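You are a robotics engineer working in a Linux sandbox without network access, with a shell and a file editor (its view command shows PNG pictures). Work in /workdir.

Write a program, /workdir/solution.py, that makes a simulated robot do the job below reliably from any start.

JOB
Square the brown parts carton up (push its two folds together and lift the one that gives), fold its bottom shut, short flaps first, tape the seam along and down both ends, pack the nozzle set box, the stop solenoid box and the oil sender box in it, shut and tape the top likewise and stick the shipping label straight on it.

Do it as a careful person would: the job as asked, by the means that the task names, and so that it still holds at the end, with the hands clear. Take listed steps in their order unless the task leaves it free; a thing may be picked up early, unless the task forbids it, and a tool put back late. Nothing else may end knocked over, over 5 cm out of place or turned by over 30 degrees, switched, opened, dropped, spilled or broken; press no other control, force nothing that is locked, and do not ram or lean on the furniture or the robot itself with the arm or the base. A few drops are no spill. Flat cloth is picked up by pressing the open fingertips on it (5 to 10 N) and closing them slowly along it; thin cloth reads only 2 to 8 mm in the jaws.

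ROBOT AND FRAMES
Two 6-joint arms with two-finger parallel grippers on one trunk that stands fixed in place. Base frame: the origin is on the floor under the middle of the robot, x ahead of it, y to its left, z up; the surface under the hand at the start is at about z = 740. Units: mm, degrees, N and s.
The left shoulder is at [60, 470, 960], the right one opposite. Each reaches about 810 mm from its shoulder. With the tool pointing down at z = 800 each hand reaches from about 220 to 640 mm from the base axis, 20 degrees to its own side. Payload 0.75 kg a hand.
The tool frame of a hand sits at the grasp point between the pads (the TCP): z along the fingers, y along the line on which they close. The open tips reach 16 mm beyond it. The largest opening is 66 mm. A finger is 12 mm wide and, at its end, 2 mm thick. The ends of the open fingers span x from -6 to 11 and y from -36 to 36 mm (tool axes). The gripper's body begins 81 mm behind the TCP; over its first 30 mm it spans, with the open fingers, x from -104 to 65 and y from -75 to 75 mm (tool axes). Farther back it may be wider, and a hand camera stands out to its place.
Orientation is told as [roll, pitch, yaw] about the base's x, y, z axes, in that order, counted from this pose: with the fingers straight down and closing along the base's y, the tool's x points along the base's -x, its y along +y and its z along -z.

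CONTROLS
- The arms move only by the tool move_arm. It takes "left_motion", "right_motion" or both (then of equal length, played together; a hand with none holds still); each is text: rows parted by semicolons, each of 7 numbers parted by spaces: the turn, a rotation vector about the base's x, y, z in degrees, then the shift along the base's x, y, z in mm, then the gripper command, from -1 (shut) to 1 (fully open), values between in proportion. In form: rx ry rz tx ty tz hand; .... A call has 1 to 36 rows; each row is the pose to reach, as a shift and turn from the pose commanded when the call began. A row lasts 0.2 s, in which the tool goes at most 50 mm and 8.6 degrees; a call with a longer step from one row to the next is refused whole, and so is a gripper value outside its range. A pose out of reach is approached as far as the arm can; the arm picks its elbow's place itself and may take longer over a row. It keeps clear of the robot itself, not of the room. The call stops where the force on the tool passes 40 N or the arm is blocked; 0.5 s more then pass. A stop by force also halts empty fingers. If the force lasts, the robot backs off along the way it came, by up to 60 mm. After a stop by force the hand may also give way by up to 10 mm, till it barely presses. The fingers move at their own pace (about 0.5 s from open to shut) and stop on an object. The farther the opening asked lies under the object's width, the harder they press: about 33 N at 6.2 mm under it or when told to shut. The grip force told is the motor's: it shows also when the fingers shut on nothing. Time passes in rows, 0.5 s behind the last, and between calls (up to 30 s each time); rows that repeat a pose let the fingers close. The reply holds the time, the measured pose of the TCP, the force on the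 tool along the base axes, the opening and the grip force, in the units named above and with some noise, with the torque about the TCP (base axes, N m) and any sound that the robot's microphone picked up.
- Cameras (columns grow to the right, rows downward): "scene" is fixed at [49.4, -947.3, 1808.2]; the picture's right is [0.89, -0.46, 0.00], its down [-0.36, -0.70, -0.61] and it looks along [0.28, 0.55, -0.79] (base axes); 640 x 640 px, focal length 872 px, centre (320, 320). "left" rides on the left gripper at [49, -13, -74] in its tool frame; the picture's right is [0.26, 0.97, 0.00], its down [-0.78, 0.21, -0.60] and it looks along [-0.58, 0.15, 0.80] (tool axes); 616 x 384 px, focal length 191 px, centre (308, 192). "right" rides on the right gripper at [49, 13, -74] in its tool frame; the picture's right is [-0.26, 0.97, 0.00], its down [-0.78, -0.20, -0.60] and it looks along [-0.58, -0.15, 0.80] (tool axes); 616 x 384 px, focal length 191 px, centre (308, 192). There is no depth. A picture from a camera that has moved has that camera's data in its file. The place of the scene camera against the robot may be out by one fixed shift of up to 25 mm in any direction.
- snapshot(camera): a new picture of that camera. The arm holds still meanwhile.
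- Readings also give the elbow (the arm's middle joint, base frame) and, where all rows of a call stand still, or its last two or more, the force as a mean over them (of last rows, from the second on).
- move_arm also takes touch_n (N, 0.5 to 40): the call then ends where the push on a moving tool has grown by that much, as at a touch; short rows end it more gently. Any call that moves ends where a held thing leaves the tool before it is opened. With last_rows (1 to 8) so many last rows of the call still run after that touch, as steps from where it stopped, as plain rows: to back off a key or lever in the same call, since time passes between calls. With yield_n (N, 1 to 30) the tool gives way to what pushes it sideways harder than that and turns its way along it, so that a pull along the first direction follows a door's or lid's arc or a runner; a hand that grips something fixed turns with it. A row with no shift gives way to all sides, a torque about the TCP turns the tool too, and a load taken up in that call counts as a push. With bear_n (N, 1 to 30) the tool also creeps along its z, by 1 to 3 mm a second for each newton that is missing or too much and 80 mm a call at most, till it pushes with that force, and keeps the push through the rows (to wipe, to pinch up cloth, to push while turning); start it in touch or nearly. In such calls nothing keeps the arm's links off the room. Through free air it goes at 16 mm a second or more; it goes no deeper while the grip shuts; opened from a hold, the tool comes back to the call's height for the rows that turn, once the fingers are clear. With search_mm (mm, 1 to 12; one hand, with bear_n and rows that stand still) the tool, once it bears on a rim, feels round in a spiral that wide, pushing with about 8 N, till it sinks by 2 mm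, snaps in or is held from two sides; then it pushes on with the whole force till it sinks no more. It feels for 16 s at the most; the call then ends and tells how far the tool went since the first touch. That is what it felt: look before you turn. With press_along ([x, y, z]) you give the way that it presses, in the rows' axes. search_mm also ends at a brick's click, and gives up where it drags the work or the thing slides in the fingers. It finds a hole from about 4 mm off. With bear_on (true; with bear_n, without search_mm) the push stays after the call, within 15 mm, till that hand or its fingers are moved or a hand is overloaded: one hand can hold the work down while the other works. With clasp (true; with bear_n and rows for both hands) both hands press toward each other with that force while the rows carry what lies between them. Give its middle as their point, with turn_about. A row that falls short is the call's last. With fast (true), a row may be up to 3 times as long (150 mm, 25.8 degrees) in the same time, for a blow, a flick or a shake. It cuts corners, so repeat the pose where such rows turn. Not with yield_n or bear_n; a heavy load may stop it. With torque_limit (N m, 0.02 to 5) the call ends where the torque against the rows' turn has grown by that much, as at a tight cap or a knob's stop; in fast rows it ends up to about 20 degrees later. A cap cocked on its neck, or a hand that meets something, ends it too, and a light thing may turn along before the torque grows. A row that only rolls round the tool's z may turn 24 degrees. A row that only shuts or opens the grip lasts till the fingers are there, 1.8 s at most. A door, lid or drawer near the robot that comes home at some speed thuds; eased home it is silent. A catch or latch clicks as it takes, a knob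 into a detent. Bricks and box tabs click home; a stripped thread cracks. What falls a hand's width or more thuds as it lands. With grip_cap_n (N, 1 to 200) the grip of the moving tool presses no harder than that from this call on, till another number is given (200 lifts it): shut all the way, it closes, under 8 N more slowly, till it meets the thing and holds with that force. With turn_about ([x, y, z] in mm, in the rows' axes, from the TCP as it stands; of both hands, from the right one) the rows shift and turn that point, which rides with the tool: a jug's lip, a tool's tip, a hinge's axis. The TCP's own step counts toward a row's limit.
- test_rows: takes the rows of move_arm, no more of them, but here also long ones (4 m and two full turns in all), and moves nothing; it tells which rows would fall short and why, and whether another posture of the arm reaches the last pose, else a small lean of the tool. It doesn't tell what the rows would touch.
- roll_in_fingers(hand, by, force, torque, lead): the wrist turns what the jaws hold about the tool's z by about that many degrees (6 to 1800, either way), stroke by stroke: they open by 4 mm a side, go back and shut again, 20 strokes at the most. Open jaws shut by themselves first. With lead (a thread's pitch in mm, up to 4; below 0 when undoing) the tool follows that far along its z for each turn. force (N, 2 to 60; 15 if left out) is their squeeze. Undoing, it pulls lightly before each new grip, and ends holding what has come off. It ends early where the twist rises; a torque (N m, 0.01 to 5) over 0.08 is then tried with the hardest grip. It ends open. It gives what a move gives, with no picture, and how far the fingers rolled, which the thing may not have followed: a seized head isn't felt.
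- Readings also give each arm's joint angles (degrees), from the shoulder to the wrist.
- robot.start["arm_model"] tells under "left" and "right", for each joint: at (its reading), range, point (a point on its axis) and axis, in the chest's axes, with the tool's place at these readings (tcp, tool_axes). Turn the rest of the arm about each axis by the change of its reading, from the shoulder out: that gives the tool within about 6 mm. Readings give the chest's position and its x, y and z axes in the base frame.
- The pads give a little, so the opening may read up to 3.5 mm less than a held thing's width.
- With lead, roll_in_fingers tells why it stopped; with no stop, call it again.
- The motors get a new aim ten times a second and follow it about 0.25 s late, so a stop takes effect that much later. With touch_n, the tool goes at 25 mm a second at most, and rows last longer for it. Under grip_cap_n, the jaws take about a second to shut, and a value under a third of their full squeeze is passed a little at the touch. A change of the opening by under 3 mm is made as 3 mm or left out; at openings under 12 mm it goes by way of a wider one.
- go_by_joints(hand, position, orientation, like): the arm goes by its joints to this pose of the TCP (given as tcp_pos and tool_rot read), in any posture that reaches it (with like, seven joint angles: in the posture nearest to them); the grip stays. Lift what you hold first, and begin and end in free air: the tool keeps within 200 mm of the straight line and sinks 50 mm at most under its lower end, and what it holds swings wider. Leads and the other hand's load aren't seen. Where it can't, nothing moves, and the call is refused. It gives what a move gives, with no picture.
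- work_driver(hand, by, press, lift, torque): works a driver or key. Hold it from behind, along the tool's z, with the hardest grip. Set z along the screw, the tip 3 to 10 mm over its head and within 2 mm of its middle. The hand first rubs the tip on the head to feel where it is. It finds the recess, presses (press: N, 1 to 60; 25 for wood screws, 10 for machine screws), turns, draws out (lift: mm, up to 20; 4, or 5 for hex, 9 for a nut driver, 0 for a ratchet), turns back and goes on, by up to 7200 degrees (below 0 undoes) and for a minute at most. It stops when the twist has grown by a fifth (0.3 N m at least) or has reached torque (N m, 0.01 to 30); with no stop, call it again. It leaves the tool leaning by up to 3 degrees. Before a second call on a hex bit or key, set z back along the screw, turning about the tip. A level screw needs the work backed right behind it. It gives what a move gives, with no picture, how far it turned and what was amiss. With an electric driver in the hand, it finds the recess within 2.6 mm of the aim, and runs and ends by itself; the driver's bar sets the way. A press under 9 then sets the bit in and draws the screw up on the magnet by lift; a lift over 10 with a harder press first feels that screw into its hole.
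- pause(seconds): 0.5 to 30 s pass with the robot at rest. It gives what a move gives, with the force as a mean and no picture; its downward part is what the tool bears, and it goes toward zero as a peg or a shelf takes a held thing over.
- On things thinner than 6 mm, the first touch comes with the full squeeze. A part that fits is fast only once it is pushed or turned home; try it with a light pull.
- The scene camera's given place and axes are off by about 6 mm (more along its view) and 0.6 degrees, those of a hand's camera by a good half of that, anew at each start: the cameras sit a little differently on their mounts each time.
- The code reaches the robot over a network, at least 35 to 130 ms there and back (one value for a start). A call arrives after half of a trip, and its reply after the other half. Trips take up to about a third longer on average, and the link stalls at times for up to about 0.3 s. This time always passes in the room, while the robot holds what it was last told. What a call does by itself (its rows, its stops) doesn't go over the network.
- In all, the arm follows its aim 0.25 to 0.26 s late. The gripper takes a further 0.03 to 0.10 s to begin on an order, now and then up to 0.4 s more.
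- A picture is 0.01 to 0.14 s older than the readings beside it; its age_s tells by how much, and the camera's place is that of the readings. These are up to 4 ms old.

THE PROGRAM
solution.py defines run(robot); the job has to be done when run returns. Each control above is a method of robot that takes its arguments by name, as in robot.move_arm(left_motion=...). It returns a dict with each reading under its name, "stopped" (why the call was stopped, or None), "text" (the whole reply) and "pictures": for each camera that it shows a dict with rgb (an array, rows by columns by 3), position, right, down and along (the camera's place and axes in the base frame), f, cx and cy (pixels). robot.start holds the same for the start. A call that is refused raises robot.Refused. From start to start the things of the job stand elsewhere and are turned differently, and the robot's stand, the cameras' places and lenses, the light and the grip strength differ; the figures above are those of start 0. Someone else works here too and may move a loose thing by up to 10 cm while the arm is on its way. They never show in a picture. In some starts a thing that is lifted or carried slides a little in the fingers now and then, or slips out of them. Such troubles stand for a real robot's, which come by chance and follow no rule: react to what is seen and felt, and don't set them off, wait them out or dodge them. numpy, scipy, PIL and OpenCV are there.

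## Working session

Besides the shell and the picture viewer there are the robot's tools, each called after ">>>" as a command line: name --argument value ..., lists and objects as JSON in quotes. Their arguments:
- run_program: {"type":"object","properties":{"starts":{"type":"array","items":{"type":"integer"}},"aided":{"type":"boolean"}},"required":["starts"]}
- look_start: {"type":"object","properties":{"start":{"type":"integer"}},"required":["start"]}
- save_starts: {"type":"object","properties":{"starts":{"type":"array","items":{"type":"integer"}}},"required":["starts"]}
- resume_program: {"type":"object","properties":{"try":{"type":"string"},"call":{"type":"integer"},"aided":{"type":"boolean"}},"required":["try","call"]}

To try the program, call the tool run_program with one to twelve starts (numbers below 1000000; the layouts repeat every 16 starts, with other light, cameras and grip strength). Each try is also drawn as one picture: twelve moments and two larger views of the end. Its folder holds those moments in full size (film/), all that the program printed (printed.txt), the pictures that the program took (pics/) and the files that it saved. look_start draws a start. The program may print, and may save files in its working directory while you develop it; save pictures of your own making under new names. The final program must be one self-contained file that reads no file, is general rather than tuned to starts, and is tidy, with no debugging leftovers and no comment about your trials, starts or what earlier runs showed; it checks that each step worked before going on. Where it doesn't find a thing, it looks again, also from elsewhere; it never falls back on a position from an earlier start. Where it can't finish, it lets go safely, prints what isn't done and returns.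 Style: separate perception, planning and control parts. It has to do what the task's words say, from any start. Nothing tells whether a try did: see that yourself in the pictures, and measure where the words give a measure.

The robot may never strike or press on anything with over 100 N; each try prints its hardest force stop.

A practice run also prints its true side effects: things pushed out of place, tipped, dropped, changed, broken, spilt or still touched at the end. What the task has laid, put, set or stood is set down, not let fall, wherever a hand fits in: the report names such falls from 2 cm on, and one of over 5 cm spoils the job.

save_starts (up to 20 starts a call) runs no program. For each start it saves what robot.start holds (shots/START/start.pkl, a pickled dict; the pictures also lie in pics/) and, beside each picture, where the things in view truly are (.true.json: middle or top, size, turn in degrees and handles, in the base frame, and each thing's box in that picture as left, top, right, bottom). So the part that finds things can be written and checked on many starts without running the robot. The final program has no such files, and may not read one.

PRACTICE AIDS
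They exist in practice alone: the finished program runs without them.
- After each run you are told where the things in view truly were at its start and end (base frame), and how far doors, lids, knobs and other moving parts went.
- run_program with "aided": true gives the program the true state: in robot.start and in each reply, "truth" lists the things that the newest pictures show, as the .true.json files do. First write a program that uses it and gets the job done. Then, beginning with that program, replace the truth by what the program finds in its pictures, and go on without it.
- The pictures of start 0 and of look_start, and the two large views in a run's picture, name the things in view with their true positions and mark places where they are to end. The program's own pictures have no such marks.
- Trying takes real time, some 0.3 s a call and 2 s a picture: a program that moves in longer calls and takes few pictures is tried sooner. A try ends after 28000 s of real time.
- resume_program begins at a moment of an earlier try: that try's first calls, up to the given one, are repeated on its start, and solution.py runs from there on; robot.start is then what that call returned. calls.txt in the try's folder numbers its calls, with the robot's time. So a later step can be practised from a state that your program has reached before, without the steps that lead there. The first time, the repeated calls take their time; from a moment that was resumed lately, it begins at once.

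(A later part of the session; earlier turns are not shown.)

```bash
cd /workdir; wc -l src/*.py; cat src/job.py
```

```text
   191 src/ctl.py
   175 src/dev.py
   161 src/geo.py
   902 src/job.py
   648 src/plan.py
   557 src/see.py
   172 src/things.py
  2806 total


# ======================================================================================
# The job: getting about and looking, which every step needs
# ======================================================================================

class Unfinished(Exception):
    """The job can't go on."""


def attempts(failure, count=3):
    """Counts the tries at a step, which leaves the loop once it is seen to have worked."""
    yield from range(count)
    raise Unfinished(failure)


class Worker:
    """The robot, and what it knows of the bench."""

    def __init__(self, robot):
        self.rig = Rig(robot)
        self.left, self.right = self.rig.left, self.rig.right
        self.eyes, self.poses, self.doubted = None, {}, set()
        self.taping_place = self.packing_place = self.gun_home = None
        self.tube = self.tipped = self.standing = None
        self.top = UPRIGHT_TOP
        self.put_down = None

    @property
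    def mouth(self):
        return on_bench(self.standing, self.top)

    @property
    def clear_level(self):
        """The height at which the fingertips pass over everything."""
        return self.top + FLAP + 45

    def room(self, but, standing=None):
        """What a hand that goes for this thing has to keep clear of, now or once the carton stands somewhere."""
        standing = self.standing if standing is None else standing
        if standing is None:
            return room_of(self.poses, *(name for name in self.poses if name != but))
        others = (name for name in self.poses if name not in (but, CARTON))
        return room_of(self.poses, *others) + [standing_obstacle(standing)]

    def both(self, pose_of, frame, *steps, **options):
        """Both hands go through poses that mirror each other."""
        self.rig.move(**{hand: [pose_of(frame, hand, *step) for step in steps] for hand in HANDS}, **options)

    def rise(self, *hands):
        low = {hand: raised(hand, self.rig.arms[hand].goal, self.clear_level) for hand in hands
               if self.rig.arms[hand].goal[0][2] < self.clear_level - 5}
        if low:
            step = min(map(lifting_step, low, low.values())) if self.put_down else 40
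            self.rig.move(step=step, free=True, **low)

    def hop(self, **poses):
        """Up, across and down to the given poses. A hand that is not named goes to its rest; None keeps it still."""
        poses = {hand: pose for hand, pose in {**REST, **poses}.items() if pose is not None}
        moving = {hand: pose for hand, pose in poses.items()
                  if steps_needed(self.rig.arms[hand].goal, pose, 8, 3) > 1 or pose is not REST[hand]}
        for _ in range(2):
            self.rise(*moving)
            if not moving or self.rig.travel(**{hand: raised(hand, pose, self.clear_level) for hand, pose in moving.items()}):
                break
        low = {hand: pose for hand, pose in moving.items() if pose[0][2] < self.clear_level}
        if low:
            self.rig.move(free=True, **low)

    def check_grip(self, hand, width):
        if not -12 < self.rig.arms[hand].width - width < 11:
            raise Mishap(f"the {hand} hand doesn't hold what it should")

    def lower(self, *hands):
        """Lowers a load till it touches down."""
        self.rig.move(step=5, touch_n=10, **{hand: lifted(self.rig.arms[hand].goal, -130) for hand in hands})

    def let_go(self):
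        """Puts down what is held, opens the hands and draws them back along the fingers."""
        with contextlib.suppress(Mishap):
            if self.put_down:
                self.put_down()
        self.put_down = None
        for hand, arm in self.rig.arms.items():
            with contextlib.suppress(Mishap):
                self.rig.move(dwell=2, grip_cap_n=200, **{hand: (None, None, min(FULL_OPENING, arm.width + 16))})
                if arm.p[2] < self.clear_level + 60:
                    back = within_reach(hand, arm.p - 110 * arm.R[:, 2] + 10 * Z, arm.R)
                    self.rig.move(step=20, free=True, **{hand: (back, arm.R)})

    @contextlib.contextmanager
    def careful(self):
        """After a mishap the hands let go safely, so that the step can look and try again."""
        try:
            yield
        except Mishap:
            self.let_go()
        self.put_down = None

    def pictures(self, *cameras):
        return [self.eyes.picture(shot) for shot in self.rig.shoot(*cameras)]

    def view(self, **poses):
        with self.careful():
            self.hop(**{hand: raised(hand, pose, self.clear_level) for hand, pose in poses.items()})

    def look(self, target, finder, skew=0.0):
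        """Looks at a place from more and more sides till the finder gives something."""
        pictures = []
        for variant in range(3):
            self.view(**side_views(vec(*target), variant, skew))
            pictures += self.pictures(*HANDS, "scene")
            found = finder(pictures)
            if found is not None:
                return found
        return None

    def overview(self, variant):
        shots = []
        for i, poses in enumerate(survey_poses(variant)):
            self.view(**poses)
            shots += self.rig.shoot(*HANDS, *["scene"] * (i % 4 == 0))
        return shots

    def screened(self, pictures, name):
        """The pictures without what the feeder and the standing carton may hide of a thing."""
        parts = on_table([(None, FEEDER)], *self.poses[LABEL])
        if self.standing is not None:
            parts += standing_carton(self.top)(self.standing)
        level = max(solid[:, 2].max() for _, solid in MODELS[name](self.poses[name]))
        return [picture.hide([solid for _, solid in parts], level) for picture in pictures]

    def locate(self, name, finder=None):
        """Finds a thing on the table near where it was last seen, else anywhere."""
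        last, finder = self.poses[name], finder or FINDERS[name]
        pose = self.look((*last[:2], TABLE), lambda pictures: finder(self.screened(pictures, name), around(last, 180)))
        for variant in attempts(f"the {name} is nowhere to be seen"):
            if pose is None:
                pose = finder(self.screened(map(self.eyes.picture, self.overview(variant)), name))
            if pose is not None:
                self.poses[name] = pose[:3]
                return pose

    def glance(self, name, *hands):
        """The thing's pose as seen from where the hands hover; None unless it has hardly changed."""
        last = self.poses[name]
        pose = sure(Fit(MODELS[name], last, (8, 8, 5), self.screened(self.pictures(*hands, "scene"), name)), 0.4)
        return pose if pose is not None and near(pose, last, 15, 12) else None

    def confirm(self, name, *hands):
        """Makes sure that nobody has moved a thing. One that had to be looked for just now is taken to be there."""
        pose = self.glance(name, *hands)
        if pose is None and name not in self.doubted:
            self.doubted.add(name)
            raise Mishap(f"the {name} has been moved")
        self.doubted.discard(name)
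        return self.poses[name] if pose is None else pose

    def sees_standing(self, top, guesses):
        """The hands look from opposite corners, so that each sees one short flap against the table."""
        found = self.look((*guesses[0][:2], top - 50), lambda pictures: find_standing_carton(pictures, top, guesses), 48)
        if found is not None:
            self.top, self.standing = top, found
        return found is not None

    def see_carton(self, place=None, flaps=None):
        """Finds the standing carton, which may have gone to a place, and each flap to an angle. Gives their angles."""
        places = [self.standing[:3]] + [place] * (place is not None)
        before = self.standing[3:].clip(None, 90)
        angles = product(*map(set, zip(before, before if flaps is None else flaps)))
        guesses = [vec(*where, *some) for where in places for some in angles]
        if not self.sees_standing(self.top, guesses):
            raise Unfinished("the carton isn't standing where it should")
        return self.standing[3:]


def survey(worker):
    """Finds everything, calibrates the arms and cameras on it, and chooses where to work."""
    for variant in range(3):
        shots = worker.overview(variant)
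        eyes = worker.eyes = Eyes(shots)
        eyes.calibrate(shots, [(flat_carton, spot_flat_carton([eyes.picture(shot) for shot in shots]))])
        found = find_everything([eyes.picture(shot) for shot in shots])
        if CARTON in found:
            fit = eyes.calibrate(shots, [(MODELS[name], pose) for name, pose in found.items()])
            worker.poses.update(zip(found, fit.values.reshape(-1, 3)))
            if len(worker.poses) == len(FINDERS) and fit.agreement > 0.75:
                for hand, arm in worker.rig.arms.items():
                    arm.correct(eyes.offsets[hand])
                worker.taping_place, worker.packing_place = taping_place(worker.poses), packing_place(worker.poses)
                return
    raise Unfinished("not all things are seen clearly")


# ======================================================================================
# The job: picking things up and setting them down
# ======================================================================================

def take_box(worker, name, hold):
    """The last of the way is straight down, so that leaning fingers also pass the box's edges."""
    hand, rig = hold.hand, worker.rig
    worker.hop(**{hand: raised(hand, box_grip(name, worker.poses[name], hold, 85), 0)})
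    pose = worker.poses[name] = worker.confirm(name, hand)
    rig.settle(**{hand: box_grip(name, pose, hold, lift=36)})
    rig.move(step=12, **{hand: box_grip(name, pose, hold)})
    if norm(rig.arms[hand].lag()) > 9:
        raise Mishap(f"a finger has landed on the {name}")
    rig.move(dwell=3, **{hand: (None, None, 0)})
    worker.check_grip(hand, BOXES[name][2])
    worker.put_down = functools.partial(return_box, worker, name, hold)


def set_box_down(worker, name, spot, hold):
    hand, level, move = hold.hand, hold._replace(roll=0), worker.rig.move
    move(step=15, **{hand: box_grip(name, spot, level, lift=10, opening=0)})
    move(step=5, **{hand: box_grip(name, spot, level, lift=-4, opening=0)})
    move(dwell=2, **{hand: box_grip(name, spot, level, lift=-1)})
    worker.poses[name], worker.put_down = spot, None
    move(step=20, free=True, **{hand: raised(hand, box_grip(name, spot, level, 85), 0)})


def lift_box(worker, hand, pose):
    worker.rig.move(step=min(15, lifting_step(hand, pose)), free=True, **{hand: pose})


def return_box(worker, name, hold):
    """Takes a box back to where it was picked up, or failing that lowers it where it is."""
    worker.check_grip(hold.hand, BOXES[name][2])
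    try:
        worker.hop(**{hold.hand: box_grip(name, worker.poses[name], hold._replace(roll=0), lift=40, opening=0)})
        set_box_down(worker, name, worker.poses[name], hold)
    except Mishap:
        worker.lower(hold.hand)


def move_box(worker, name, spot_cost):
    """Carries a box to the spot on the table that costs least."""
    for _ in attempts(f"the {name} can't be moved", 6):
        room = worker.room(name)
        hold, spot = plan_carry(name, worker.poses[name], room, spot_cost)
        with worker.careful():
            take_box(worker, name, hold)
            way = carrying_way(name, worker.poses[name], spot, hold, room)
            lift_box(worker, hold.hand, way[0])
            worker.rig.move(step=25, free=True, **{hold.hand: way[1:]})
            worker.check_grip(hold.hand, BOXES[name][2])
            set_box_down(worker, name, spot, hold)
        if near(worker.locate(name), spot, 20, 180) and hold.hand == "left":
            return


def grab_gun(worker):
    """Picks the gun up by its handle."""
    move, arm = worker.rig.move, worker.right
    worker.hop(right=gun_grip(handy(worker.poses[GUN]), 130))
    pose = worker.poses[GUN] = worker.confirm(GUN, "right")
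    if worker.gun_home is None:
        worker.gun_home = pose
    move(right=gun_grip(handy(pose), 45), step=15, free=True)
    worker.rig.settle(right=gun_grip(handy(pose), 45))
    move(right=gun_grip(handy(pose)), step=10, free=True)
    move(right=(None, None, 0), dwell=5)
    worker.check_grip("right", GUN_HANDLE_WIDTH)
    worker.put_down = functools.partial(lay_gun, worker, pose)
    move(right=(arm.p + 150 * Z, None), step=15, free=True)


def carry_gun(worker, *poses):
    """The gun is heavy, so it goes slowly."""
    for pose in poses:
        worker.rig.travel(right=pose, pace=0.6)
        worker.check_grip("right", GUN_HANDLE_WIDTH)


def set_gun_down(worker, spot):
    move, arm, pose = worker.rig.move, worker.right, handy(spot)
    carry_gun(worker, gun_grip(pose, lift=150, opening=0))
    move(right=gun_grip(pose, lift=40, opening=0), step=15, free=True)
    worker.check_grip("right", GUN_HANDLE_WIDTH)
    move(right=gun_grip(pose, lift=-4, opening=0), step=5)
    move(right=(None, None, 50), dwell=3)
    worker.poses[GUN], worker.put_down = pose, None
    move(right=(arm.p + 15 * Z, None), step=10)
    move(right=(arm.p + 130 * Z, None), step=20, free=True)


def lay_gun(worker, spot):
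    worker.check_grip("right", GUN_HANDLE_WIDTH)
    worker.hop(right=gun_grip(handy(spot), lift=150, opening=0))
    set_gun_down(worker, spot)


def hang_gun(worker, side):
    """Lifts the gun by the end of its handle in a light grip, in which it swings down."""
    rig, pose = worker.rig, worker.poses[GUN]
    grip = functools.partial(tail_grip, pose, side, tail_lean(pose, side, worker.room(GUN)))
    worker.hop(right=grip(110))
    rig.move(right=grip(45), step=15, free=True)
    rig.settle(right=grip(45))
    rig.move(right=grip(), step=10, free=True)
    rig.move(right=(None, None, 0), dwell=7, grip_cap_n=12)
    worker.check_grip("right", GUN_HANDLE_WIDTH + 5)
    rig.move(right=raised("right", worker.right.goal, HANGING_LEVEL), step=12, free=True)


def lay_hanging_gun(worker, spot):
    move, way = worker.rig.move, laying_way(spot)
    worker.rig.travel(right=raised("right", way[0], HANGING_LEVEL), pace=0.4)
    worker.check_grip("right", GUN_HANDLE_WIDTH)
    move(right=way, step=10)
    move(right=(None, None, 50), dwell=3, grip_cap_n=200)
    worker.poses[GUN] = spot
    move(right=(worker.right.p + 130 * Z, None), step=15, free=True)


def move_gun(worker, spot):
    """Sees to it that the gun lies at a spot and the right way up, however it has fallen."""
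    for _ in attempts("the tape gun can't be put in its place", 7):
        seen = worker.locate(GUN, find_gun_either_way)
        pose, side = seen[:3], seen[3]
        if side > 0 and near(pose, spot, 30, 22):
            return
        with worker.careful():
            if side > 0 and is_handy(pose, worker.room(GUN)):
< truncated lines 334-579 >
...ULL_OPENING))
    move(left=left(*LIFTING_WAY[0]), right=right(42, -16, 22, FULL_OPENING), step=12)
    move(left=[left(*step) for step in LIFTING_WAY[1:] + FOLDING_WAY], step=8)
    move(right=[right(42, 60), right(-90, 60, 35), right(*LIFTING_WAY[0])], step=25, free=True)
    move(right=[right(*step) for step in LIFTING_WAY[1:] + FOLDING_WAY], step=8, dwell=10)


def fold_sides(worker):
    """Creases the long flaps over the short ones. They spring halfway back, and are held down for the tape."""
    for attempt in attempts("the long flaps don't fold", 4):
        with worker.careful():
            if worker.top == UPRIGHT_TOP:
                fold_sides_singly(worker)
            elif attempt and max(worker.standing[5:]) > 12:
                fold_sides_in_turn(worker)
            else:
                fold_sides_together(worker)
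            worker.both(side_folder, worker.mouth, (40, 20), (25, 60), (0, 90), step=20, free=True)
        if min(worker.see_carton(flaps=(90, 90, 45, 45))[2:]) > 22:
            return


def spread_sides(worker):
    """Bends the long flaps outwards, to make room for a hand."""
    for _ in attempts("the long flaps don't stay open"):
        both = functools.partial(worker.both, side_folder, worker.mouth)
        with worker.careful():
            worker.hop(**{hand: side_folder(worker.mouth, hand, 18, 100) for hand in HANDS})
            both((18, 52), step=15, free=True)
            both((-10, 50), (-35, 37), (-48, 12), (-48, -3), (-44, -20), step=8, dwell=10)
            both((-40, 15), (-25, 55), (-15, 110), step=20, free=True)
        if max(worker.see_carton(flaps=(0, 0, -60, -60))[2:]) < -45:
            return


# ======================================================================================
# The job: taping
# ======================================================================================

def take_gun(worker):
    """Picks the gun up and sees how it sits in the hand."""
    grab_gun(worker)
    arm, pictures = worker.right, []
    for way, view in gun_showings(worker.mouth):
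        worker.check_grip("right", GUN_HANDLE_WIDTH)
        worker.hop(left=view, right=None)
        carry_gun(worker, *way)
        pictures += [picture.relative_to(arm.p, arm.R) for picture in worker.pictures("left", "scene")]
    slip = find_held_gun(pictures)
    if slip is None:
        raise Mishap("the gun isn't seen in the hand")
    gun = HeldGun(slip)
    worker.put_down = functools.partial(put_gun_down, worker, gun)
    if norm(slip[:3]) > 25 or norm(slip[3:]) > 12:
        raise Mishap("the gun sits badly in the hand")
    return gun


def roll(worker, gun, *steps, **options):
    worker.rig.move(right=[gun.rolling(worker.mouth, *step) for step in steps], **{"step": 5, "swing": 4, **options})
    worker.check_grip("right", GUN_HANDLE_WIDTH)


def tape_far_end(worker, gun):
    """Up the far wall, pressing till the tape is heard to run. The left hand holds both flaps shut."""
    mouth, rig = worker.mouth, worker.rig
    rig.travel(left=seam_holder(mouth, -30, 85))
    rig.move(left=seam_holder(mouth, -30, 50), free=True)
    rig.move(left=seam_holder(mouth, -30, 5), step=8)
    rig.press("left", seam_holder(mouth, -30, 0), -Z, 14)
    roll(worker, gun, (140, 40, 10), (130, -40, 10), step=25, free=True)
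    rig.sounds.clear()
    for along in (74, 66, 58):
        roll(worker, gun, (100, -40, 10), (along, -40, 10), (along, -18, 10), (78, -12, 10))
        if rig.sounds[-1:] == ["rip"]:
            break
    rig.sounds[:] = itertools.dropwhile(lambda sound: sound != "rip", rig.sounds)


def tape_far_edge(worker, gun):
    """A hand that trails, or isn't held up by the flaps, shows the roller to be caught behind the edge."""
    for berth in (0, 16, 30):
        roll(worker, gun, *over_far_edge(berth))
        trailing, _, sinking = worker.right.lag() @ worker.mouth.R
        if trailing > -11 and sinking < -5:
            return
    roll(worker, gun, (135, 5, 10))
    raise Mishap("the roller doesn't get over the edge")


def tape_far_half(worker, gun):
    """Off the seam the tape doesn't run, and is silent. The roller then starts again from the edge, to one side."""
    for aside in (0, -12, 12):
        if aside:
            roll(worker, gun, (25, 25, 0))
            gun.aside = aside
            roll(worker, gun, (96, 25, 0), (96, -3, 0), (65, -3, 0))
        heard = worker.rig.sounds.count("rip")
        roll(worker, gun, (25, -3, 0))
        if worker.rig.sounds.count("rip") > heard:
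            return
    raise Mishap("the tape doesn't run")


def tape_near_half(worker, gun):
    """The left hand makes way and presses beside the tape; the gun leans over and goes on along the seam."""
    mouth, rig = worker.mouth, worker.rig
    rig.move(left=[seam_holder(mouth, -35, 15), seam_holder(mouth, -70, 70)], step=15, free=True)
    rig.move(left=[edge_holder(mouth, 150, 70), edge_holder(mouth, 100, 50), edge_holder(mouth, 45, 30)], free=True)
    rig.press("left", edge_holder(mouth, 45, 0), -Z, 14)
    over = gun.through_straight_wrist(mouth, 25, 36)
    rig.move(right=[gun.rolling(mouth, 25, 36, 0), gun.rolling(mouth, 25, 36, -15), over[0]], step=20, swing=5, free=True)
    rig.move(right=over[1:], step=45, swing=8.1, free=True)
    roll(worker, gun, (32, 22, -55), step=20, free=True)
    roll(worker, gun, *ALONG_NEAR_HALF)


def tape_near_end(worker, gun):
    """Feels for the near wall, rolls down it and cuts the tape. A roller that is caught under the flaps starts again lower."""
    mouth, rig = worker.mouth, worker.rig
    way = ROUND_NEAR_EDGE
    for height in (-8, -20):
        roll(worker, gun, *way, (NEAR_WALL - 10, height, NEAR_LEAN), step=3)
        along = NEAR_WALL + rig.press("right", gun.rolling(mouth, NEAR_WALL, height, NEAR_LEAN), mouth.x, 10, 22)
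        roll(worker, gun, (along, height - 15, NEAR_LEAN), step=4)
        if worker.right.lag() @ Z > -6:
            break
        way = (along, height, NEAR_LEAN), (NEAR_WALL - 10, height + 4, NEAR_LEAN)
    roll(worker, gun, *cutting_way(along, height - 15), step=4, swing=3)
    roll(worker, gun, (-145, 70, -30), step=20, free=True)
    rig.move(left=edge_holder(mouth, 75, 60), step=20, free=True)


def put_gun_down(worker, gun):
    """Turns the wrist back, if it is turned over, and lays the gun where it was taken from."""
    mouth, move, arm = worker.mouth, worker.rig.move, worker.right
    worker.check_grip("right", GUN_HANDLE_WIDTH)
    worker.hop(right=None)
    low = 70 - mouth.local(arm.p + arm.R @ gun.roller)[2]
    if low > 10:
        move(right=lifted(arm.goal, low), step=20, free=True)
    if arm.joints[4] < 0:
        over = gun.through_straight_wrist(mouth, -20, 80)
        move(right=over[-1], step=30, swing=5, free=True)
        move(right=over[-2::-1], step=45, swing=8.1, free=True)
        move(right=gun.rolling(mouth, -20, 80, 0), free=True)
    worker.check_grip("right", GUN_HANDLE_WIDTH)
    carry_gun(worker, gun.beside(mouth, mouth.origin[2] + 80), gun.beside(mouth))
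    set_gun_down(worker, worker.poses[GUN])


def is_taped(worker):
    pictures = []
    for poses in tape_views(worker.mouth):
        with worker.careful():
            worker.hop(**poses)
        pictures += worker.pictures(*HANDS, "scene")
        if tape_is_whole(pictures, worker.mouth):
            return True
    return False


def tape_seam(worker):
    """The strip has to look whole, and to have been heard to be cut only once."""
    for _ in attempts("the tape doesn't cover the seam and both ends", 7):
        restore_place(worker)
        worker.locate(GUN)
        with worker.careful():
            gun = take_gun(worker)
            for stretch in (tape_far_end, tape_far_edge, tape_far_half, tape_near_half, tape_near_end, put_gun_down):
                stretch(worker, gun)
        if GUN not in worker.doubted:
            move_gun(worker, worker.poses[GUN])
        if min(worker.see_carton(flaps=SHUT)[2:]) > 65 and worker.rig.sounds.count("snap") < 2 and is_taped(worker):
            return


def return_gun(worker):
    move_gun(worker, worker.gun_home)


# ======================================================================================
# The job: packing
# ======================================================================================

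def lower_into_carton(worker, name, hold):
    move, width = worker.rig.move, BOXES[name][2]
    inside = functools.partial(in_carton, name, worker.mouth, hold)
    lift_box(worker, "left", box_grip(name, worker.poses[name], hold, lift=40, opening=0))
    worker.check_grip("left", width)
    worker.hop(left=inside(190))
    worker.rig.settle(left=inside(150))
    worker.check_grip("left", width)
    if not move(left=[inside(45), inside(10)], step=5, touch_n=16) and worker.left.p[2] > inside(20)[0][2]:
        raise Mishap(f"the {name} meets something on its way in")
    move(left=inside(-4), step=5, dwell=1)
    worker.check_grip("left", width)
    move(left=inside(-2, width + 10), dwell=2)
    worker.put_down = None
    move(left=[inside(45, width + 10), inside(190, width + 10)], step=20, free=True)


def is_packed(worker, name):
    """Looks into the carton, and for the box elsewhere if it isn't seen there."""
    worker.see_carton()
    with worker.careful():
        worker.hop(left=inside_view(worker.mouth))
    if shows_through(worker.pictures("left", "scene"), worker.mouth, BOXES[name][0]):
        return True
    return (np.abs(worker.mouth.local(vec(*worker.locate(name)[:2], 0))[:2]) < (HALF_LENGTH, HALF_WIDTH)).all()


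def pack(name, worker):
    worker.locate(name)
    for _ in attempts(f"the {name} doesn't get into the carton", 5):
        room = worker.room(name)
        if packing_hold(name, worker.poses[name], room)[1] > 45:
            move_box(worker, name, lambda spot: 2 * packing_hold(name, spot, room)[1])
        hold, _ = packing_hold(name, worker.poses[name], room)
        with worker.careful():
            take_box(worker, name, hold)
            lower_into_carton(worker, name, hold)
        if is_packed(worker, name):
            del worker.poses[name]
            return


# ======================================================================================
# The job: the label
# ======================================================================================

def take_label(worker, hold):
    """Pinches the label's free corner and lifts it straight off the feeder."""
    rig = worker.rig
    watch = raised("right", side_views(vec(*worker.poses[LABEL][:2], TABLE))["right"], worker.clear_level)
    worker.hop(left=label_grip(worker.poses[LABEL], LABEL_LEVEL + 20, hold, 60, 30), right=watch)
    worker.confirm(LABEL, "right")
    grip = functools.partial(label_grip, worker.poses[LABEL], hold=hold)
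    rig.settle(left=grip(LABEL_LEVEL, back=30, opening=30))
    rig.move(left=grip(LABEL_LEVEL, opening=30), step=8, free=True)
    rig.settle(left=grip(LABEL_LEVEL, opening=30))
    rig.move(left=(None, None, 0), dwell=4)
    rig.move(left=grip(LABEL_LEVEL + 30), step=3, free=True)
    rig.move(left=grip(LABEL_LEVEL + 110), step=15, free=True)


def aim_label(worker, hold):
    """Holds the label over its place. Gives the pose to aim at for it to land there, however it sits in the fingers."""
    mouth, place = worker.mouth, label_place(worker.mouth)
    hover, pictures = label_grip(place, worker.top + 45, hold), []
    for view in held_label_views(mouth):
        worker.hop(left=None, right=view)
        if not pictures:
            worker.rig.move(left=[lifted(hover, 40), hover], step=25, free=True)
        worker.rig.settle(left=hover)
        pictures += worker.pictures("right", "scene")
        seen = find_held_label(pictures, place, worker.top + 45, hold.tilt) if len(pictures) > 2 else None
        if seen is not None:
            return corrected(place, seen)
    raise Mishap("the label isn't in the hand")


def press_label(worker, along, opening):
    worker.rig.move(right=label_presser(worker.mouth, along, 10, opening), free=True)
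    worker.rig.press("right", label_presser(worker.mouth, along, 0, opening), -Z, 6)


def lay_label(worker, aim, hold):
    """The right hand sticks the far half down, so that the left one can slip out from under the near corner."""
    rig, mouth = worker.rig, worker.mouth
    level = worker.top + label_rest(hold)
    rig.settle(left=label_grip(aim, worker.top + 38, hold))
    rig.move(left=label_grip(aim, level, hold), step=3, dwell=1)
    rig.travel(right=label_presser(mouth, 28, 70, 26))
    press_label(worker, 28, 26)
    rig.move(left=label_grip(aim, level + 3, hold, 0, 10), dwell=3)
    rig.move(left=label_grip(aim, level, hold, 50, 10), step=4)
    worker.hop(right=None)
    for along in (18, 6, -6, -18):
        rig.move(right=lifted(worker.right.goal, 18), step=10, free=True)
        press_label(worker, along, 48)
    rig.move(right=lifted(worker.right.goal, 40), step=10, free=True)


def stick_label(worker):
    for _ in attempts("the label doesn't get on to the carton", 4):
        hold = label_hold(worker.locate(LABEL))
        with worker.careful():
            take_label(worker, hold)
            lay_label(worker, aim_label(worker, hold), hold)
        worker.see_carton()
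        place = label_place(worker.mouth)
        seen = worker.look((*place[:2], worker.top), lambda pictures: find_stuck_label(pictures, place, worker.top))
        if seen is not None:
            if not near(seen, place, 25, 6):
                raise Unfinished("the label has gone on crooked")
            return


# ======================================================================================
# The job, step by step
# ======================================================================================

STEPS = [("find the things", survey),
         ("square the carton up", square_carton),
         ("stand it bottom up", stand_upturned),
         ("fold the bottom's short flaps", fold_ends),
         ("fold the bottom's long flaps", fold_sides),
         ("tape the bottom", tape_seam),
         ("tip the carton over", tip_over),
         ("stand it upright", stand_upright),
         ("open its top", spread_sides),
         *((f"pack the {name}", functools.partial(pack, name)) for name in BOXES),
         ("fold the top's short flaps", fold_ends),
         ("fold the top's long flaps", fold_sides),
         ("tape the top", tape_seam),
         ("stick the label on", stick_label),
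         ("put the tape gun back", return_gun)]


def run(robot):
    worker = Worker(robot)
    for index, (_, step) in enumerate(STEPS):
        try:
            step(worker)
        except Exception as trouble:
            worker.let_go()
            print(f"Stopped: {trouble}. Not done: " + "; ".join(title for title, _ in STEPS[index:]) + ".")
            break
    else:
        print("The carton is packed, taped and labelled.")
    with contextlib.suppress(Mishap):
        worker.hop()
```

```bash
cd /workdir; cat src/ctl.py; cat src/dev.py; cat dev/mk.sh; cat dev/brief.sh
```

```text
# ======================================================================================
# Control
# ======================================================================================

ROWS_PER_CALL, ROW_SHIFT, ROW_TURN = 36, 49.0, 8.4


class Mishap(Exception):
    """Something has gone wrong that another try may put right."""


def between(a, b, share):
    """The pose that lies a share of the way from pose a to pose b."""
    return a[0] + (b[0] - a[0]) * share, from_rotvec(rotvec(b[1] @ a[1].T) * share) @ a[1]


def steps_needed(a, b, shift, angle):
    return max(1, math.ceil(norm(b[0] - a[0]) / shift), math.ceil(norm(rotvec(b[1] @ a[1].T)) / angle))


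def at_tcp(pose):
    """Poses are those of the point between the fingertips; the robot's rows move its TCP."""
    return pose[0] - TIP * pose[1][:, 2], pose[1]


class Arm:
    """One arm: what it reads, where it is meant to be, and the command that brings it there."""

    def __init__(self, name, reply):
        self.name, self.offsets = name, np.zeros(6)
        self.read(reply)
        self.opening = min(FULL_OPENING, self.width)
        self.lead = vec(0, 0.1, 0.1, 0, 0, 0)
        self.rebase()

    def read(self, reply):
        R = from_rpy(reply[self.name + "_tool_rot"])
        self.told = vec(*reply[self.name + "_tcp_pos"]) + TIP * R[:, 2], R
        self.force = vec(*reply[self.name + "_ft_force"])
        self.width = reply[self.name + "_gripper_width"]
        angles = reply[self.name + "_joint angles"]
        self.joints = nearest_joints(self.name, *self.told, vec(*angles[:2], *angles[3:])) + self.offsets
        self.p, self.R = forward_kinematics(self.name, self.joints)

    def correct(self, offsets):
        """From now on, poses are true ones: the joints stand by `offsets` off their readings."""
        self.joints, self.offsets = self.joints + offsets - self.offsets, offsets
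        self.p, self.R = forward_kinematics(self.name, self.joints)
        self.rebase()

    def command_for(self, q, lead):
        sag, trail = joint_give(q)
        return forward_kinematics(self.name, q - self.offsets - sag + trail * lead)

    def rebase(self):
        """In free air: takes the pose as read for the goal, and infers the command from it."""
        self.goal, self.goal_joints = (self.p, self.R), self.joints
        self.command = self.command_for(self.joints, self.lead)

    def halted(self):
        """After a stop the robot commands the pose at which it stands."""
        sag, trail = joint_give(self.joints)
        self.lead = np.clip(sag / trail, -1, 1)
        self.goal, self.goal_joints = (self.p, self.R), self.joints
        self.command = self.told

    def aim(self, pose):
        """The command for the next goal: each joint is led by as much as friction holds it back."""
        q = nearest_joints(self.name, *pose, self.goal_joints)
        self.lead = np.clip(self.lead + (q - self.goal_joints) / 0.12, -1, 1)
        self.goal, self.goal_joints = pose, q
        return self.command_for(q, self.lead)

    def lag(self):
        return self.goal[0] - self.p


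class Rig:
    """Both arms and the cameras. A waypoint is (position, orientation, opening); None keeps a part."""

    def __init__(self, robot):
        self.robot, self.reply, self.sounds = robot, robot.start, []
        self.arms = {name: Arm(name, robot.start) for name in HANDS}
        self.left, self.right = self.arms["left"], self.arms["right"]

    def take(self, reply):
        self.reply = reply
        self.sounds += re.findall(r"\w+", " ".join(re.findall(r"heard:(.*)", reply["text"])))
        for arm in self.arms.values():
            arm.read(reply)

    def shoot(self, *cameras):
        arms = {name: (arm.joints - arm.offsets, arm.width) for name, arm in self.arms.items()}
        return [Shot(camera, self.robot.snapshot(camera=camera)["pictures"][camera], arms) for camera in cameras]

    def move(self, left=None, right=None, step=40.0, swing=7.0, dwell=0, free=False, **options):
        """Straight moves through waypoints, `step` mm and `swing` degrees a row. False if cut short."""
        routes = {name: route if isinstance(route, list) else [route]
                  for name, route in (("left", left), ("right", right)) if route is not None}
        last = {name: (*self.arms[name].goal, self.arms[name].opening) for name in routes}
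        paths = {name: [] for name in routes}
        for i in range(max(map(len, routes.values()))):
            ends = {}
            for name, route in routes.items():
                given = (*route[min(i, len(route) - 1)], None, None)
                ends[name] = tuple(old if new is None else new for new, old in zip(given, last[name]))
            n = max(steps_needed(last[name], ends[name], step, swing) for name in routes)
            for name, end in ends.items():
                paths[name] += [(*between(last[name], end, k / n), end[2]) for k in range(1, n + 1)]
            last = ends
        return self.follow({name: path + path[-1:] * dwell for name, path in paths.items()}, free, **options)

    def travel(self, left=None, right=None, pace=1.0):
        """A move through free air in which every joint turns evenly."""
        ends = {name: end for name, end in (("left", left), ("right", right)) if end is not None}
        lines, n = {}, 1
        for name, end in ends.items():
            first = self.arms[name].goal_joints
            lines[name] = first, easy_joints(name, end[0], end[1]) - first
            poses = [forward_kinematics(name, first + lines[name][1] * k / 12) for k in range(13)]
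            n = max(n, *(steps_needed(a, b, pace * 44 / 12, pace * 7.6 / 12) for a, b in zip(poses, poses[1:])))
        return self.follow({name: [(*forward_kinematics(name, first + change * k / n), ends[name][2])
                                   for k in range(1, n + 1)] for name, (first, change) in lines.items()}, True)

    def settle(self, tolerance=1.5, **poses):
        """In free air: corrects until the hands read the given poses."""
        for _ in range(4):
            if all(norm(self.arms[name].p - pose[0]) < tolerance for name, pose in poses.items()):
                return
            self.move(free=True, **poses)

    def press(self, hand, pose, way, lag, most=25.0):
        """Moves through a pose and on along a way till the hand trails by `lag`. Gives how far on that was."""
        depth = lag
        while self.move(step=4, dwell=1, **{hand: (pose[0] + depth * way, *pose[1:])}) and depth < most:
            missing = lag - self.arms[hand].lag() @ way
            if missing < 1.5:
                break
            depth += min(missing, lag)
        return depth

    def follow(self, paths, free, **options):
        """Plays rows of poses. Only a stop for something that left the fingers is passed over."""
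        while any(paths.values()):
            rows, owners = {name: [] for name in paths}, []
            last = {name: self.arms[name].command for name in paths}
            for i in range(len(next(iter(paths.values())))):
                aims = {name: self.arms[name].aim(path[i][:2]) for name, path in paths.items()}
                n = max(steps_needed(at_tcp(last[name]), at_tcp(aims[name]), ROW_SHIFT, ROW_TURN) for name in paths)
                for name, aim in aims.items():
                    rows[name] += [(*between(last[name], aim, k / n), paths[name][i][2]) for k in range(1, n + 1)]
                last, owners = aims, owners + [i] * n
            played = len(owners)
            for first in range(0, len(owners), ROWS_PER_CALL):
                if not self.send({name: part[first:first + ROWS_PER_CALL] for name, part in rows.items()}, options):
                    slip = re.search(r"row (\d+).*left the tool", self.reply["stopped"] or "")
                    if not slip:
                        return False
                    played = min(played, first + int(slip[1]))
                    break
            paths = {name: path[owners[played - 1] + 1:] for name, path in paths.items()}
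        if free:
            for name in paths:
                self.arms[name].rebase()
        return True

    def send(self, rows, options):
        motions = {}
        for name, part in rows.items():
            p0, R0 = at_tcp(self.arms[name].command)
            motions[name + "_motion"] = ";".join(
                " ".join("%.3f" % v for v in (*rotvec(R @ R0.T), *(at_tcp((p, R))[0] - p0), 2 * opening / FULL_OPENING - 1))
                for p, R, opening in part)
        try:
            self.take(self.robot.move_arm(**motions, **options))
        except self.robot.Refused as refusal:
            for name in rows:
                self.arms[name].rebase()
            raise Mishap(f"a move was refused ({refusal})")
        stop = self.reply["stopped"]
        done = not stop and "out of reach" not in self.reply["text"]
        for name, part in rows.items():
            arm = self.arms[name]
            arm.command, arm.opening = part[-1][:2], part[-1][2]
            if not done:
                arm.halted()
        if stop and "left the tool" not in stop and "touch_n" not in options:
            raise Mishap("a hand has run into something")
        return done


# ---- dev only
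import pickle, time
np.set_printoptions(precision=1,suppress=True,linewidth=150)
_LOG=open('log.txt','w')
def log(*a):
    _LOG.write(' '.join(str(x) for x in a)+'\n'); _LOG.flush()
def fm(v,k=0): return ','.join('%.*f'%(k,x) for x in v)
_N=[0]; TRUTH={}; _SHOTS=open('shots.pkl','wb')
_send0=Rig.send
def _send(s,rows,options):
    try: ok=_send0(s,rows,options)
    except Mishap as e:
        if 'refused' not in str(e):
            _N[0]+=1; log('  HIT#%d'%_N[0],str(s.reply['stopped'])[:110],*['%s p%s F%s q%s'%(h[0],fm(s.arms[h].p),fm(s.arms[h].force),fm(s.arms[h].joints)) for h in rows])
        raise
    _N[0]+=1
    if not ok: log('  STOP#%d'%_N[0],str(s.reply['stopped'])[:70],[l[:160] for l in s.reply['text'].split('\n') if 'out of reach' in l])
    snd=[l for l in s.reply['text'].split('\n') if 'sound' in l.lower() or 'heard' in l.lower()]
    if snd: log('  SND#%d'%_N[0],' '.join(snd).replace('heard: ',''))
    return ok
Rig.send=_send
_aim0=Arm.aim; _W={}
def _aim(s,pose):
    c=_aim0(s,pose); q=s.goal_joints-s.offsets; sl=reach_left(s.name,*pose)
    if (sl<6 or (q<JOINT_RANGE[:,0]+1).any() or (q>JOINT_RANGE[:,1]-1).any()) and _W.get(s.name)!=_N[0]:
        _W[s.name]=_N[0]; log('  IKWARN#%d'%_N[0],s.name,q.round(),round(sl))
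    return c
Arm.aim=_aim
def _shoot(s,*cams):
    arms={n:(a.joints-a.offsets,a.width) for n,a in s.arms.items()}; out=[]
    for c in cams:
        rep=s.robot.snapshot(camera=c); _N[0]+=1; d=rep['pictures'][c]; out.append(Shot(c,d,arms))
        T={t['name'].replace('brown parts ',''):t for t in rep.get('truth',[])}
        for t in T.values(): t['n']=_N[0]
        TRUTH.update(T)
        pickle.dump((_N[0],c,{**d,'rgb':cv2.imencode('.png',d['rgb'])[1]},arms,T),_SHOTS); _SHOTS.flush()
    return out
Rig.shoot=_shoot
def show(r,tag='',hands='lr'):
    o='#%d %s'%(_N[0],tag)
    for a in r.arms.values():
        if a.name[0] in hands: o+=' |%s p%s e%s F%s w%.0f'%(a.name[0],fm(a.p),fm(-a.lag()),fm(a.force),a.width)
    log(o)
def truth(r,cam='scene'):
    if cam: r.shoot(cam)
    return {k:t for k,t in TRUTH.items() if t['n']>=_N[0]-(0 if cam else 2)}
def state(r,cam='scene',watch=('carton',)):
    T=truth(r,cam); o=[]
    for n,t in T.items():
        if 'now' in t and ('flap' in n and abs(t['now'])>2 or 'left wall' in n): o.append('%s=%.0f'%(''.join(w[0] for w in n.split()[1:]),t['now']))
    for n in watch:
        if n in T: o.append('%s(%d,%d,%d)y%dt%d'%(n.split()[-1].upper(),*T[n]['centre'],T[n]['yaw'],T[n]['tilt']))
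    log('    ',' '.join(sorted(o))); return T

def dbg(s,tag='',cam='scene'):
    show(s.rig,tag); state(s.rig,cam)
def _wrap(cls,name,after=None,res=True):
    f=getattr(cls,name) if cls else globals()[name]
    def g(*a,**k):
        r=f(*a,**k)
        log('#%d'%_N[0],name,*[x.split()[0] if isinstance(x,str) else '%s/%d/%d/%d/%d'%(x[0][0],*x[1:]) for x in a if isinstance(x,(str,Hold))],*([fm(r) if isinstance(r,(np.ndarray,LabelHold)) else r] if res else []),after(r,*a) if after else ''); return r
    setattr(cls,name,g) if cls else globals().__setitem__(name,g)
TN={CARTON:'carton',GUN:'blue tape gun',LABEL:'shipping label'}
def perr(name,p):
    t=TRUTH.get(TN.get(name,name))
    if t is None or p is None: return ''
    return 'err %s,%.0f'%(fm(p[:2]-t['centre'][:2]),wrap(p[2]-t['yaw']-90*(name==LABEL),180))+(' tilt%d'%t['tilt'] if name in BOXES and t['tilt']>3 else '')
import sys, types, traceback
_M=sys.modules['sol']=types.ModuleType('sol')
for _k,_c in list(globals().items()):
    if isinstance(_c,type) and _c.__module__==__name__: _c.__module__='sol'; setattr(_M,_k,_c)
def true_carton(s):
    if not TRUTH: return ''
    n=max(t['n'] for t in TRUTH.values()); T={k:t for k,t in TRUTH.items() if t['n']>=n-2}
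    W={k.split()[1]:vec(*t['centre']) for k,t in T.items() if k.endswith('wall')}
    if 'carton' in T: W['front']=vec(*T['carton']['centre'])
    o=''
    if 'front' in W and 'back' in W: o='%s,%.0f'%(fm(((W['front']+W['back'])/2)[:2]),wrap(heading(W['front']-W['back'])+90,180))
    elif 'left' in W and 'right' in W: o='%s,%.0f'%(fm(((W['left']+W['right'])/2)[:2]),wrap(heading(W['left']-W['right']),180))
    side='bottom' if s.top>900 or s.standing is None else 'top'
    return 'true '+o+' '+' '.join(sorted('%s%.0f'%(k.split()[1][0] if 'flap' in k else 'w',t['now']) for k,t in T.items() if side+' flap' in k or k.endswith('left wall')))
def boxes(s):
    m=s.mouth; return ' '.join('%s(%s)y%dt%d'%(n[:4],fm(m.local(vec(*TRUTH[n]['centre']))),wrap(TRUTH[n]['yaw']-m.yaw-90,180),TRUTH[n]['tilt']) for n in BOXES if n in TRUTH and TRUTH[n]['n']>_N[0]-4 and norm(m.local(vec(*TRUTH[n]['centre']))[:2])<120)
def label_truth(s):
    t=TRUTH.get('shipping label'); m=s.mouth
    return 'true %s y%.0f t%d'%(fm(m.local(vec(*t['centre']))),wrap(t['yaw']+90-m.yaw,180),t['tilt']) if t else ''
def roll_dbg(s,gun,step):
    m=s.mouth; a=s.right; T=truth(s.rig); g=T.get('blue tape gun'); o=''
    if g and 'handles' in g:
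        c=m.local(vec(*g['centre'])); d=m.local(vec(*g['handles'][0]))-c
        lean=math.degrees(math.atan2(d[0],d[2]))+10.66; side=math.degrees(math.asin(d[1]/94.6))
        G=turn(X,-side)@np.column_stack([-Z,X,-Y])@turn(Z,-lean); o='true %s lean %.0f side %.0f'%(fm(c+G@GUN_ROLLER),lean,side)
    log('#%d'%_N[0],' roll',fm(step),'read',fm(m.local(a.p+a.R@gun.roller)),o,'F',fm(a.force@m.R),'C',fm(m.local(vec(*T['carton']['centre']))) if 'carton' in T else '')
def _mishap(s,text):
    Exception.__init__(s,text); log('  MISHAP#%d'%_N[0],text,'<',*['%s:%d'%(f.name,f.lineno) for f in traceback.extract_stack()[:-1] if f.name not in ('move','follow','send','g','_send','<lambda>')][-2:])
Mishap.__init__=_mishap
_wrap(Worker,'locate',lambda r,s,n,*a:perr(n,r)); _wrap(Worker,'glance',lambda r,s,n,*h:perr(n,r))
_wrap(Worker,'sees_standing',lambda r,s,*a:(fm(s.standing) if r else 'NOT SEEN')+' '+true_carton(s),False)
_wrap(None,'see_tube',lambda r,s,*a:fm(s.tube)+' '+true_carton(s),False)
_wrap(None,'see_tipped',lambda r,s,*a:fm(s.tipped) if r else 'NOT SEEN',False)
_wrap(None,'plan_carry',lambda r,*a:'%s to %s'%(fm(a[1]),fm(r[1])),False)
_wrap(None,'take_box',lambda r,s,n,h:'w%.0f'%s.rig.arms[h.hand].width,False)
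_wrap(None,'find_held_gun'); _wrap(None,'is_taped'); _wrap(None,'is_packed',lambda r,s,n:boxes(s)); _wrap(None,'label_hold')
_wrap(None,'aim_label',lambda r,s,h:fm(r-label_place(s.mouth))+' '+label_truth(s),False); _wrap(None,'find_stuck_label',lambda r,p,place,t:fm(r-place) if r is not None else None,False)
_press0=Rig.press
def _press(s,hand,pose,way,lag,most=25.0):
    d=_press0(s,hand,pose,way,lag,most)
    if lag>=10: log('#%d'%_N[0],'press',hand[0],'lag%d depth%.0f F%.0f'%(lag,d,-s.arms[hand].force@way))
    return d
Rig.press=_press
class Stop(Exception): pass
def trace(w,cams=('scene',),info=None,n=999):
    """snapshot and log after every call, in the mouth's frame"""
    send=Rig.send; left=[n]
    def g(s,rows,options):
        try: return send(s,rows,options)
        finally:
            m=w.mouth if w.standing is not None else Frame((0,0,0),0); k=_N[0]; s.shoot(*cams)
            fn=[f for f in traceback.extract_stack() if f.name not in ('move','follow','send','g','_send','_press','press','travel','settle','both','roll','hop','rise')][-1]
            log('#%d'%k,fn.name[:8],*['%s p%s e%s F%s w%.0f'%(h[0],fm(m.local(a.p)),fm(-a.lag()@m.R),fm(a.force@m.R),a.width) for h,a in s.arms.items() if h in rows],info(w) if info else true_carton(w))
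            left[0]-=1
            if left[0]<=0: Rig.send=send; raise Unfinished('trace over')
    Rig.send=g
def gun_truth(w):
    g=TRUTH.get('blue tape gun'); m=w.mouth
    if not g or 'handles' not in g or g['n']<_N[0]-1: return ''
    c=m.local(vec(*g['centre'])); d=m.local(vec(*g['handles'][0]))-c
    lean=math.degrees(math.atan2(d[0],d[2]))+10.66; side=math.degrees(math.asin(d[1]/94.6))
    G=turn(X,-side)@np.column_stack([-Z,X,-Y])@turn(Z,-lean); return 'roller %s l%.0f s%.0f'%(fm(c+G@GUN_ROLLER),lean,side)
def drive(robot,resume=None,last=99,hook=None,only=None):
    w=Worker(robot); first=0
    if resume:
        run,first=resume; d=pickle.load(open('/workdir/runs/%s/ck%d.pkl'%(run,first),'rb'))
        _N[0]=d.pop('_N'); w.__dict__.update(d); w.rig.robot=robot; w.rig.reply=robot.start; w.rig.sounds=[]
    if hook: hook(w)
    steps=STEPS
    if only: steps=(steps*3)[:first]+[(f.__name__,f) for f in only]
    for i in range(first,len(steps)+1):
        w.put_down=None; w.rig.robot=None; rep=w.rig.reply; w.rig.reply=None
        pickle.dump({**w.__dict__,'_N':_N[0]},open('ck%d.pkl'%i,'wb')); w.rig.robot=robot; w.rig.reply=rep
        log('== ck%d @%d t=%s'%(i,_N[0],rep.get('t')),getattr(steps[i][1],'__name__','pack') if i<len(steps) else 'END')
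        if i>last or i==len(steps): break
        try: steps[i][1](w)
        except (Unfinished,Mishap) as e: log('UNFINISHED',e); break
        except Exception: log(traceback.format_exc()[-900:]); break
        if i==0: log('#',*[n[:3]+' '+fm(p)+' '+perr(n,p)+' |' for n,p in w.poses.items()],fm(w.taping_place),fm(w.packing_place))
        if i==15: log('#',label_truth(w))
        if i==16: w.hop()
    return w
_travel0=Rig.travel
def _travel(s,left=None,right=None,pace=1.0):
    for h,e in (('left',left),('right',right)):
        if e is None: continue
        a=s.arms[h].goal_joints; b=easy_joints(h,e[0],e[1]); z=[forward_kinematics(h,a+(b-a)*k/12)[0][2] for k in range(13)]
        if min(z)<min(z[0],z[-1])-22 or b[4]<-45: log('  DIP',h[0],fm(a),'>',fm(b),'%d/%d/%d'%(z[0],min(z),z[-1]),[f.name for f in traceback.extract_stack() if f.name not in ('hop','view','_travel','g','look')][-1])
    return _travel0(s,left,right,pace)
Rig.travel=_travel
def auto_resume(robot,*cands):
    t=robot.start['t']; best=None
    for run,k in cands:
        m=re.search(r'== ck%d @(\d+) t=([\d.]+)'%k,open('/workdir/runs/%s/log.txt'%run).read()); d=abs(float(m[2])+0.8-t)
        if best is None or d<best[0]: best=(d,run,k)
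    log('resume',best); return best[1:]
def edge_trace(pics=True):
    """after each roll or press of the gun: lag, true roller, sounds"""
    global roll
    roll0=roll
    def roll(w,gun,*steps,**o):
        n=len(w.rig.sounds); roll0(w,gun,*steps,**o)
        if o.get('free'): return
        if pics: w.rig.shoot('scene')
        g=gun_truth(w).split()
        log('  ROLL %s lag %s > %s %s'%(fm(steps[-1][:2]),fm((w.right.lag()@w.mouth.R)[::2]),g[1]+g[2]+g[3] if g else '',''.join(x[0].upper() for x in w.rig.sounds[n:])))
#!/bin/bash
# build an experiment: stdin is appended to the libs
cd /workdir; cat src/geo.py src/things.py src/see.py src/plan.py src/ctl.py $(ls src/job.py 2>/dev/null) src/dev.py "$@" - > solution.py; python3 -m py_compile solution.py
#!/bin/bash
cd /workdir; for d in $(ls -d runs/$1_start* | sort -t t -k3 -n); do echo "--- ${d##*start} $(tail -1 $d/log.txt | cut -c1-60) $(grep '^# true' $d/log.txt)"; grep -E "MISHAP|HIT|UNFIN|thud|is_taped False|Traceback|snap.*snap|NOT SEEN|tilt|right hand\): the held" $d/log.txt | cut -c1-${2:-150}; done
```

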